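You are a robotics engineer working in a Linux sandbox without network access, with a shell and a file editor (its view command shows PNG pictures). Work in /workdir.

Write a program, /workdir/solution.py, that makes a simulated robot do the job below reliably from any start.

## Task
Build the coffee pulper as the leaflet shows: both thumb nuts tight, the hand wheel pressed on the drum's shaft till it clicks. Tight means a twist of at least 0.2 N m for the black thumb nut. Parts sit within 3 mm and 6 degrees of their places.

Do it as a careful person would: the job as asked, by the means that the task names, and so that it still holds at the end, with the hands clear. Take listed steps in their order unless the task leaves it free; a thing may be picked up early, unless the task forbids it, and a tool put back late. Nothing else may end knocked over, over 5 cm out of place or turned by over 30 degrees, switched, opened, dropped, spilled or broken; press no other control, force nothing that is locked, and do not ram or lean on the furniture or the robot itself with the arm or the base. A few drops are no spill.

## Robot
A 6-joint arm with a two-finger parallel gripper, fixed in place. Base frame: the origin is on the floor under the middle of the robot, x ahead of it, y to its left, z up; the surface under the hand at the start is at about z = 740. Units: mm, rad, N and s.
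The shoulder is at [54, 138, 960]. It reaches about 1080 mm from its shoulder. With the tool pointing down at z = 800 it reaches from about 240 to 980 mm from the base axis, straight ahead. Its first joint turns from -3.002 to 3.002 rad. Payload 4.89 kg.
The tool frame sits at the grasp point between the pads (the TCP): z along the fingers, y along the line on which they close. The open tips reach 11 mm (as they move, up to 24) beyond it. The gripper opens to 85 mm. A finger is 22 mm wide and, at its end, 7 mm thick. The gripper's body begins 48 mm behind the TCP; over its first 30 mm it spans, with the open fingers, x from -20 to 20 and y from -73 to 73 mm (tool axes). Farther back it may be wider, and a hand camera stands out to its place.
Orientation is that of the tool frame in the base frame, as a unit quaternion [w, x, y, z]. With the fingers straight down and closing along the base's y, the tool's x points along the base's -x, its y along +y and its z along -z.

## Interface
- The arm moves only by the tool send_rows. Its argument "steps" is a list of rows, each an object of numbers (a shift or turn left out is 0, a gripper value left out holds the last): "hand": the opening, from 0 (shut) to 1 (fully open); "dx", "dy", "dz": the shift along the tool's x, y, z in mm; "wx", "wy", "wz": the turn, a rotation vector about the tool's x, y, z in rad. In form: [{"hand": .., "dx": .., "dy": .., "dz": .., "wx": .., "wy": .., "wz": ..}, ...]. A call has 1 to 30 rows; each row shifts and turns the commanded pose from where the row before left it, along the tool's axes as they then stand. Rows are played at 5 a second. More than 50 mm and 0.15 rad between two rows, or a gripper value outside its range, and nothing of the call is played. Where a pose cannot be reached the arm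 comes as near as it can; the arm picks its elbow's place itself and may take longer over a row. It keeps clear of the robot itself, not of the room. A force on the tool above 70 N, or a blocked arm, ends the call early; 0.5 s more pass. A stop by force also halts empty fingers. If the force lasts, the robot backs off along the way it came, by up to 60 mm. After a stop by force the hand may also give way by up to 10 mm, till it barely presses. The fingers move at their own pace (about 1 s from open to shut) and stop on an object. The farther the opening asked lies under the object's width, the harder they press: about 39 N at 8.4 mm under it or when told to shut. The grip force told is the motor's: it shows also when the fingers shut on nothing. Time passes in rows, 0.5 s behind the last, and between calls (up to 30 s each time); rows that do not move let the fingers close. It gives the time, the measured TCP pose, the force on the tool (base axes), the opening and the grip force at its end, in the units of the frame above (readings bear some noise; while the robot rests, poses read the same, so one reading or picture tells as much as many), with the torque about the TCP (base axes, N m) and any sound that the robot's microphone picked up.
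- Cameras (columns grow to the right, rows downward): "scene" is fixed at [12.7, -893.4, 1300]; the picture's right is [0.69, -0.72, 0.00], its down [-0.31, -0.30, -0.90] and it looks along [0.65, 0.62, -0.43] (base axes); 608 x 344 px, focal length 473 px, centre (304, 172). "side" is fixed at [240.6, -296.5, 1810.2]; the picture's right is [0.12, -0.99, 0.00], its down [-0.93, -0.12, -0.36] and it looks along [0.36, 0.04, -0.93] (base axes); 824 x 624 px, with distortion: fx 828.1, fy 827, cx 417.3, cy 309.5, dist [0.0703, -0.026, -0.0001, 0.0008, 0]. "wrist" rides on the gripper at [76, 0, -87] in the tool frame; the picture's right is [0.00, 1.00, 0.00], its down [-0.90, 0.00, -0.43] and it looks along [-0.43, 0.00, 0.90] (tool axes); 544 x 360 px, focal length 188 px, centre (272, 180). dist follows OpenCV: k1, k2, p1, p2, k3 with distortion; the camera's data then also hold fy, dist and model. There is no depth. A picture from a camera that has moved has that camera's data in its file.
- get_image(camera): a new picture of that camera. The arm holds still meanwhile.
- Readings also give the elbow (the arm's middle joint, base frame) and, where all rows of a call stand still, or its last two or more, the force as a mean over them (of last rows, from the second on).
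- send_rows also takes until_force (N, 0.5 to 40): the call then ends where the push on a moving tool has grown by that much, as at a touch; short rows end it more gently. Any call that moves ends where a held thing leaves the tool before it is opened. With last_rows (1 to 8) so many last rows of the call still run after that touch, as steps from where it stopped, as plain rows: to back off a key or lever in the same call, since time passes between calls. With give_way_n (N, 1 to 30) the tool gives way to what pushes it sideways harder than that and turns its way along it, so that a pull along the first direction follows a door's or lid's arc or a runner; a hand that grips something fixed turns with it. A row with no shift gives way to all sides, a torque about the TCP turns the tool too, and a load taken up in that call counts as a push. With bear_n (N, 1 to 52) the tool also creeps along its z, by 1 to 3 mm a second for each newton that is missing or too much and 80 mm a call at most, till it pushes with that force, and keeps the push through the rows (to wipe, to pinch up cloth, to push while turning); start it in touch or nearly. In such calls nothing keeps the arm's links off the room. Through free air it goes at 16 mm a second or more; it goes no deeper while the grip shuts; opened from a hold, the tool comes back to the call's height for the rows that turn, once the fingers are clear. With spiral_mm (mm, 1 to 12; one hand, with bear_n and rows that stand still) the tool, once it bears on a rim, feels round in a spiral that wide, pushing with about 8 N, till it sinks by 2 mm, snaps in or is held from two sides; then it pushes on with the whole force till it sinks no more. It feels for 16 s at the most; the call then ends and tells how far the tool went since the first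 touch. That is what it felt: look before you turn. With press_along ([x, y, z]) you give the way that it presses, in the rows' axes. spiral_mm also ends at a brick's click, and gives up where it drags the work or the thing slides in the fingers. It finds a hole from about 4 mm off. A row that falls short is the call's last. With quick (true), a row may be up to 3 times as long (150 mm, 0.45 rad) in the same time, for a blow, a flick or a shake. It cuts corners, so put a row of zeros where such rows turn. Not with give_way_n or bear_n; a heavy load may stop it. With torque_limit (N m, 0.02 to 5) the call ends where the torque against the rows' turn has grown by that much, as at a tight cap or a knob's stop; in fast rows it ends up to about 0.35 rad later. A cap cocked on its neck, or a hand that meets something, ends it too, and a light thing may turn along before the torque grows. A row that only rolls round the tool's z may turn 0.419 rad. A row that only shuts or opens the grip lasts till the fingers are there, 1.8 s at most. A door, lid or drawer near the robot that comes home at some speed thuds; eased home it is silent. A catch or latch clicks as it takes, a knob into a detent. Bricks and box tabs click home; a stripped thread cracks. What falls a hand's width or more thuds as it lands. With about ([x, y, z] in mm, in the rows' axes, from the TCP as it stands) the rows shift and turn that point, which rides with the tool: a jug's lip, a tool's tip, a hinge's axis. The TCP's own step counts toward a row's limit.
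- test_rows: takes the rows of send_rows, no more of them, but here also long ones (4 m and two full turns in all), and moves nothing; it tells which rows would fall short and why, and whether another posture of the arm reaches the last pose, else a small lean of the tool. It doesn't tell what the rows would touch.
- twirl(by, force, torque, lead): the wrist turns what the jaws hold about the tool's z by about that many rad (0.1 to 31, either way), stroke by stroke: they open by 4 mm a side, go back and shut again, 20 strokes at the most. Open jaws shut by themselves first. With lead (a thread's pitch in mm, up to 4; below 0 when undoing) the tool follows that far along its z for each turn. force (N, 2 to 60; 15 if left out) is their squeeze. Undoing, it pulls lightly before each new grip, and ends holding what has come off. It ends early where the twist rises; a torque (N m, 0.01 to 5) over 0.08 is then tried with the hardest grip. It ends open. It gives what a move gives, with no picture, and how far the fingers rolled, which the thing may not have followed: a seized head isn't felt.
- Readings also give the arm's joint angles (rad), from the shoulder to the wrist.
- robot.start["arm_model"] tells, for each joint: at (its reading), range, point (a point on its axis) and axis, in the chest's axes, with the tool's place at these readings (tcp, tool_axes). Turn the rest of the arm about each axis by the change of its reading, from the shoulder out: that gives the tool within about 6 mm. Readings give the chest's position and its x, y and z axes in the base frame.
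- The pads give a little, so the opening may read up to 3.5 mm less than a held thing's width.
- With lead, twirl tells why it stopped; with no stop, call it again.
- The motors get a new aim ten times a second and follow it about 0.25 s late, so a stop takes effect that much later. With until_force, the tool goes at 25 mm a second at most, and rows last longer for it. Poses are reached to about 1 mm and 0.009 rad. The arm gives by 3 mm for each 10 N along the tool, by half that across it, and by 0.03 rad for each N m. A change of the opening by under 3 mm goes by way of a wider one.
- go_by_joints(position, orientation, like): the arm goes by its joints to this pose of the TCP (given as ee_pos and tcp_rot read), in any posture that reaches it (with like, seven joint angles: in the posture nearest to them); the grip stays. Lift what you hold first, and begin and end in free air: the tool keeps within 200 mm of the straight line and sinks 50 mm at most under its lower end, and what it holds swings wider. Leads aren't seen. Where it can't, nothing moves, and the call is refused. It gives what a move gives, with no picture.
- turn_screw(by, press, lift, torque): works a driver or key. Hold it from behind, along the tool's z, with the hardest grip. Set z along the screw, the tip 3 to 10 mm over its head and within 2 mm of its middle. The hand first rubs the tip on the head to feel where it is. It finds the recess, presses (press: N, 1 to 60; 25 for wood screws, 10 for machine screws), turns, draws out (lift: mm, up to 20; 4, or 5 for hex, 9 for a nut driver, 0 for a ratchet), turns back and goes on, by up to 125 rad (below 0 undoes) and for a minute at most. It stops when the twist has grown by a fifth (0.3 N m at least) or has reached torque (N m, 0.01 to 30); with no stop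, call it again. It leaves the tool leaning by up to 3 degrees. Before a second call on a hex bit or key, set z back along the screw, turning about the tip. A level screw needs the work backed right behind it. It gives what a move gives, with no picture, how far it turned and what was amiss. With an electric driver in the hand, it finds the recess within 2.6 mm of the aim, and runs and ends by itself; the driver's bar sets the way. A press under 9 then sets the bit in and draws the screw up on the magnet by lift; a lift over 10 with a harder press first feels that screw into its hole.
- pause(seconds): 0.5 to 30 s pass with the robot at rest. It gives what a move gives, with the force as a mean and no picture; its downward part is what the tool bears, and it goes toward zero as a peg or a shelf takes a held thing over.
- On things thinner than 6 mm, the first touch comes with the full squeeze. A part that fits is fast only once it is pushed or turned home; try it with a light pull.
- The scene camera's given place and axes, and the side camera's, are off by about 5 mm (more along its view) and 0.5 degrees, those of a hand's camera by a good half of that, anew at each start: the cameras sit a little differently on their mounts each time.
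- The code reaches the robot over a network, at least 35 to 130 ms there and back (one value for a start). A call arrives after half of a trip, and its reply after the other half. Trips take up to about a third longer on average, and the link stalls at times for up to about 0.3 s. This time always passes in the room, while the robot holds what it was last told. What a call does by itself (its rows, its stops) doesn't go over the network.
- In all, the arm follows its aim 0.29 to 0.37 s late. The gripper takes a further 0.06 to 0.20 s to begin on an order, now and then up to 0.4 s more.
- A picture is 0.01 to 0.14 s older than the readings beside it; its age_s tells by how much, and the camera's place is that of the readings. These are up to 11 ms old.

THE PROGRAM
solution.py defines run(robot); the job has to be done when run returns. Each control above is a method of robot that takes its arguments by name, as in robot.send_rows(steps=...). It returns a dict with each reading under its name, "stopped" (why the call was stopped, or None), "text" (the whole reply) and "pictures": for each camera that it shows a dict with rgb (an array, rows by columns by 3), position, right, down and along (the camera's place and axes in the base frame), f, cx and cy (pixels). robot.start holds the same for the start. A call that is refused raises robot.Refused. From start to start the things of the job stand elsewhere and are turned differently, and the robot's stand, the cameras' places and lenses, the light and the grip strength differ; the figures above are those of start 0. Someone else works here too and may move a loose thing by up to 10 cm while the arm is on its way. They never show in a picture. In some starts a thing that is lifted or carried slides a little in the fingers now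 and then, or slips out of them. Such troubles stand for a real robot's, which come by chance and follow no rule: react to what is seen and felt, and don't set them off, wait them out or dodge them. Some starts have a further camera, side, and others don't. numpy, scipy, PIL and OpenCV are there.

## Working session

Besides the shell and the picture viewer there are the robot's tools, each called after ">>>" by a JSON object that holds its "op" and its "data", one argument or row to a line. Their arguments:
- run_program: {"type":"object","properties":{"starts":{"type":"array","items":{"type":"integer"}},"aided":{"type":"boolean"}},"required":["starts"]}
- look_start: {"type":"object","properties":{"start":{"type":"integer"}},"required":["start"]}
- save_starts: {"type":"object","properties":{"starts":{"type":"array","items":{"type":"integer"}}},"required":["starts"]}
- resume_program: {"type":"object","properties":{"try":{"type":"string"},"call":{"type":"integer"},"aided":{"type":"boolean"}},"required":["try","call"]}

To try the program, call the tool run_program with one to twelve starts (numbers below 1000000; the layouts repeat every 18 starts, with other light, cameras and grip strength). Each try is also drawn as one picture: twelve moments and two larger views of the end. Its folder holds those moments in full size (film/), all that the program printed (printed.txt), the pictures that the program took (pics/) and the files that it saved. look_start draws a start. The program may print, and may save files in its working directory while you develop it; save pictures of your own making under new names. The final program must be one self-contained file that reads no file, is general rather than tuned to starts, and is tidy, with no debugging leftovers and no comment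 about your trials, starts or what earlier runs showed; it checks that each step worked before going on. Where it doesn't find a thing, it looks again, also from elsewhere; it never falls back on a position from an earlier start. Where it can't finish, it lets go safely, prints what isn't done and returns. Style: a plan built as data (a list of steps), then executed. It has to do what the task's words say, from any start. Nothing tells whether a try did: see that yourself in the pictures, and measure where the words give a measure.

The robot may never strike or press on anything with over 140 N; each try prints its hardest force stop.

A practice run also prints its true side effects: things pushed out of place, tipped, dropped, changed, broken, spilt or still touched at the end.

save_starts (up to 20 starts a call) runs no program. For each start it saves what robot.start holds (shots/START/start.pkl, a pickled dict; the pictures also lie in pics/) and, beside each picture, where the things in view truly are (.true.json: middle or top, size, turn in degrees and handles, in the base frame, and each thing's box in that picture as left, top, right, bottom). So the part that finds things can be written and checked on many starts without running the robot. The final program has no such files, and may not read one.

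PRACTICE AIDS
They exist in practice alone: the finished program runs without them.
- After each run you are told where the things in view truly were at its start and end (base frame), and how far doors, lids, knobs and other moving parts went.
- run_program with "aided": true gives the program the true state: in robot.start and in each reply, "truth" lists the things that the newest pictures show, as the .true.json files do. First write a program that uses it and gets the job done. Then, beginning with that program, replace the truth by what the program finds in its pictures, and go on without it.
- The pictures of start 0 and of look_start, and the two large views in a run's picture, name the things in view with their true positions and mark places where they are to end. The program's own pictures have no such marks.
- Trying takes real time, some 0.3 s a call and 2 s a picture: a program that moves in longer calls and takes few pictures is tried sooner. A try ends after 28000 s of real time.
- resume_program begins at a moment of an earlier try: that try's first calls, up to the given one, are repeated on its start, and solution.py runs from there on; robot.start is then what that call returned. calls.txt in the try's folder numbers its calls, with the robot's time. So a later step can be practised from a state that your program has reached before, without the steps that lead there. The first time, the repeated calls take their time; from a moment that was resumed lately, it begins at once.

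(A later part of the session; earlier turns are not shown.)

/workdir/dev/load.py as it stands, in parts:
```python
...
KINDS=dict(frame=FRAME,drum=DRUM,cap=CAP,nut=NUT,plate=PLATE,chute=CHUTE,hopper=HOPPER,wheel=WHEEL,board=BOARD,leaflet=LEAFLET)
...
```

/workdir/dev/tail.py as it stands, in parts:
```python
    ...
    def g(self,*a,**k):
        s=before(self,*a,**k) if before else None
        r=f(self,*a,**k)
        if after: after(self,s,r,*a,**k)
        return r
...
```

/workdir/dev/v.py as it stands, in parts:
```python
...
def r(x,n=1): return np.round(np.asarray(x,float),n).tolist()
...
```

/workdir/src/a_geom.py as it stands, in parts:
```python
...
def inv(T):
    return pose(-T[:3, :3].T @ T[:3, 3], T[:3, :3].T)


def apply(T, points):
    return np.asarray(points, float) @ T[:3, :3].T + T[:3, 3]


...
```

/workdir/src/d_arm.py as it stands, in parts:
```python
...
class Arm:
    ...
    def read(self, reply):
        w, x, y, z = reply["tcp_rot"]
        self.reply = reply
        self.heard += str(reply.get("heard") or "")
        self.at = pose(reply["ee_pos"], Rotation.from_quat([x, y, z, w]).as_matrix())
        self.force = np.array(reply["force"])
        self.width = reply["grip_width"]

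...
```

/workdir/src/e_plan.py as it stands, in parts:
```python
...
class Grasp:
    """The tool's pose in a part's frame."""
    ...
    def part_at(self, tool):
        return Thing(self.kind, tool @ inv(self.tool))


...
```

View /workdir/o.png

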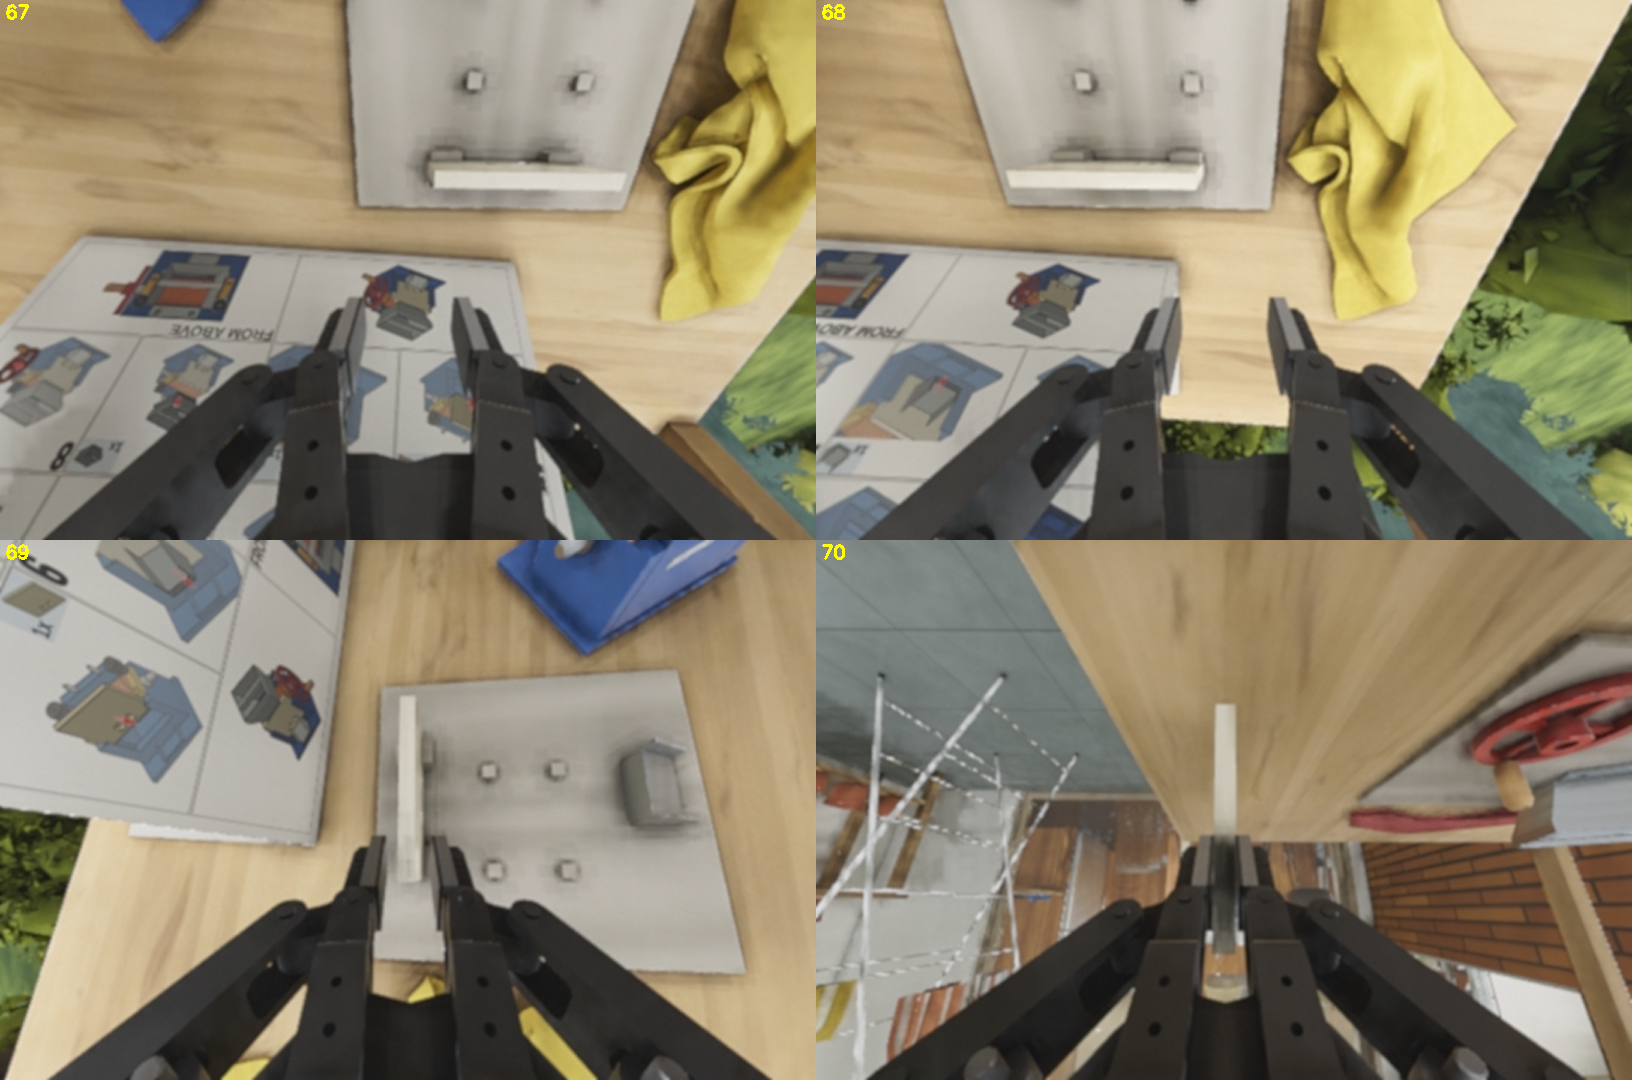

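```bash
cd /workdir && cat > dev/h1.py <<'E'
exec(open('/workdir/dev/v.py').read())
for run in sys.argv[1:]:
    print(run); last=None
    for f in sorted(glob.glob(f'/workdir/runs/{run}/p[0-9]*.pkl')):
        d=pickle.load(open(f,'rb'))
        if not d['grasp']: last=None; continue
        k,tool,w=d['grasp']; g=Grasp(KINDS[k],tool,w); part=g.part_at(d['at'])
        ts=[t for t in d['truth'] if t['name'].split()[-1]==k]
        if not ts: continue
        t=min(ts,key=lambda t:np.linalg.norm(t['centre']-part.middle))
        c=apply(inv(d['at']),t['centre']); b=apply(inv(d['at']),part.middle)
        if last is None: first=b; print(' ',k,f[-7:-4],'down',r(-d['at'][2,:3]),end=': ')
        last=1
        print(r(c-first),f"t{t['tilt']}",end=' ')
        n=f[:-7]+f'{int(f[-7:-4])+1:03d}.pkl'
        if not os.path.exists(n) or not pickle.load(open(n,'rb'))['grasp']: print()
E
OMP_NUM_THREADS=1 python dev/h1.py 014_start0 014_start3 014_start8 | sed 's/, /,/g' | cut -c1-230
```

```text
014_start0
  drum 018 down [-0.0,-0.0,1.0]: [-0.4,0.5,-0.1] t90 [-0.7,0.5,-0.1] t90 [-0.4,0.6,-0.3] t90 
  cap 026 down [0.0,0.0,1.0]: [-0.2,0.5,0.8] t2 [-0.1,-0.1,1.1] t4 [0.1,-0.6,1.4] t4 [-0.1,0.4,1.1] t3 [0.1,0.3,1.0] t2 [0.3,0.4,0.7] t3 [0.3,0.1,0.6] t2 
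  cap 038 down [-0.0,-0.0,1.0]: [-0.7,0.3,-0.3] t0 [-0.1,0.3,0.2] t1 [0.0,-0.3,-0.0] t0 
  nut 046 down [0.0,0.0,1.0]: [0.0,0.3,-0.4] t0 [-0.5,-0.4,0.1] t4 [0.3,0.2,-0.8] t4 [0.5,-0.3,-2.8] t4 [0.2,0.3,-3.0] t0 
  nut 056 down [-0.0,0.0,1.0]: [-0.7,-0.3,1.0] t2 [-0.8,-0.2,1.1] t2 [-0.1,-0.2,1.5] t1 [-0.3,0.5,1.2] t2 [-0.1,-0.1,1.1] t0 [-0.4,0.0,0.7] t0 [-0.3,0.7,1.2] t0 [0.2,-0.1,1.4] t0 [1.0,0.5,1.2] t0 
  plate 070 down [0.7,-0.0,0.7]: [-5.5,0.9,-5.1] t83 [-5.9,1.0,-5.6] t93 
014_start3
  drum 018 down [-0.0,0.0,1.0]: [2.6,-0.2,2.5] t90 [3.3,-0.1,2.5] t90 [3.7,-0.2,1.7] t90 
  cap 026 down [0.0,-0.0,1.0]: [1.8,0.1,-0.2] t5 [0.9,-0.4,0.0] t2 [1.5,-0.2,-0.1] t3 [1.3,-0.3,-0.4] t3 [1.3,-0.1,-0.1] t3 
  cap 036 down [-0.0,-0.0,1.0]: [0.7,0.1,-0.2] t0 [0.1,-0.0,0.3] t2 [-0.2,0.0,0.4] t2 [-0.4,0.2,0.4] t2 [0.5,-0.2,0.3] t1 
  nut 058 down [-0.0,0.0,1.0]: [0.2,-0.4,-0.7] t0 [0.1,-0.1,-0.6] t0 [0.1,0.5,-0.1] t0 
  nut 066 down [-0.0,-0.0,1.0]: [-0.0,-0.1,0.2] t3 [-0.2,0.3,0.4] t3 [0.3,-0.2,0.6] t0 
014_start8
  drum 018 down [0.0,0.0,1.0]: [-0.1,-0.1,-0.5] t90 [-1.1,0.2,0.5] t95 [-1.0,0.0,0.4] t90 [-0.7,0.7,0.4] t90 [-0.6,-0.0,0.4] t90 [-1.1,0.2,0.4] t90 [-0.1,0.6,0.8] t90 
  drum 037 down [-0.0,-0.0,1.0]: [-0.1,0.6,-0.1] t90 [0.0,-0.4,-0.3] t91 [0.1,-0.2,-0.5] t90 
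  cap 045 down [-0.0,0.0,1.0]: [1.1,-0.3,-0.2] t1 [1.2,-0.3,-0.5] t1 [1.2,0.0,-0.1] t1 [0.7,-0.2,0.3] t1 [1.2,-0.0,-0.0] t2 
  cap 063 down [0.0,-0.0,1.0]: [-2.0,-0.3,0.6] t8 [-2.0,-0.3,0.5] t3 [-1.6,-0.4,0.2] t3 [-2.0,-0.2,0.6] t3 [-2.0,0.1,1.0] t3 
  cap 080 down [0.0,-0.0,1.0]: [-0.7,0.3,1.7] t1 [-1.1,0.5,0.9] t4 [-0.8,-0.4,1.4] t4 [-1.1,-0.3,1.3] t4 [-1.1,0.0,1.9] t1 
  cap 090 down [-0.0,0.0,1.0]: [0.5,-0.2,0.3] t0 [0.5,-0.2,-0.2] t1 [0.2,-0.3,0.1] t0 
  nut 098 down [-0.0,0.0,1.0]: [0.2,0.5,-0.1] t0 [0.7,0.4,0.2] t3 [0.8,0.3,0.1] t0 
  nut 106 down [-0.0,0.0,1.0]: [-0.4,-0.3,0.1] t3 [-0.3,0.5,0.1] t3 [-0.2,-0.2,0.7] t0 
  plate 114 down [-0.0,-0.0,1.0]: [-0.1,-0.4,0.3] t1 [-0.1,-0.6,0.2] t1 [-0.4,-0.1,0.4] t1 [-1.0,-0.2,-0.2] t1 [-3.0,-0.4,-0.6] t6 [-2.6,0.2,-0.7] t4 [-2.7,-0.1,0.0] t0 [-2.5,0.0,-0.0] t0 
  plate 133 down [0.0,0.0,1.0]: [-0.9,0.4,0.4] t0 [-1.0,-0.0,-0.2] t1 [-0.3,-0.1,0.0] t0 
```

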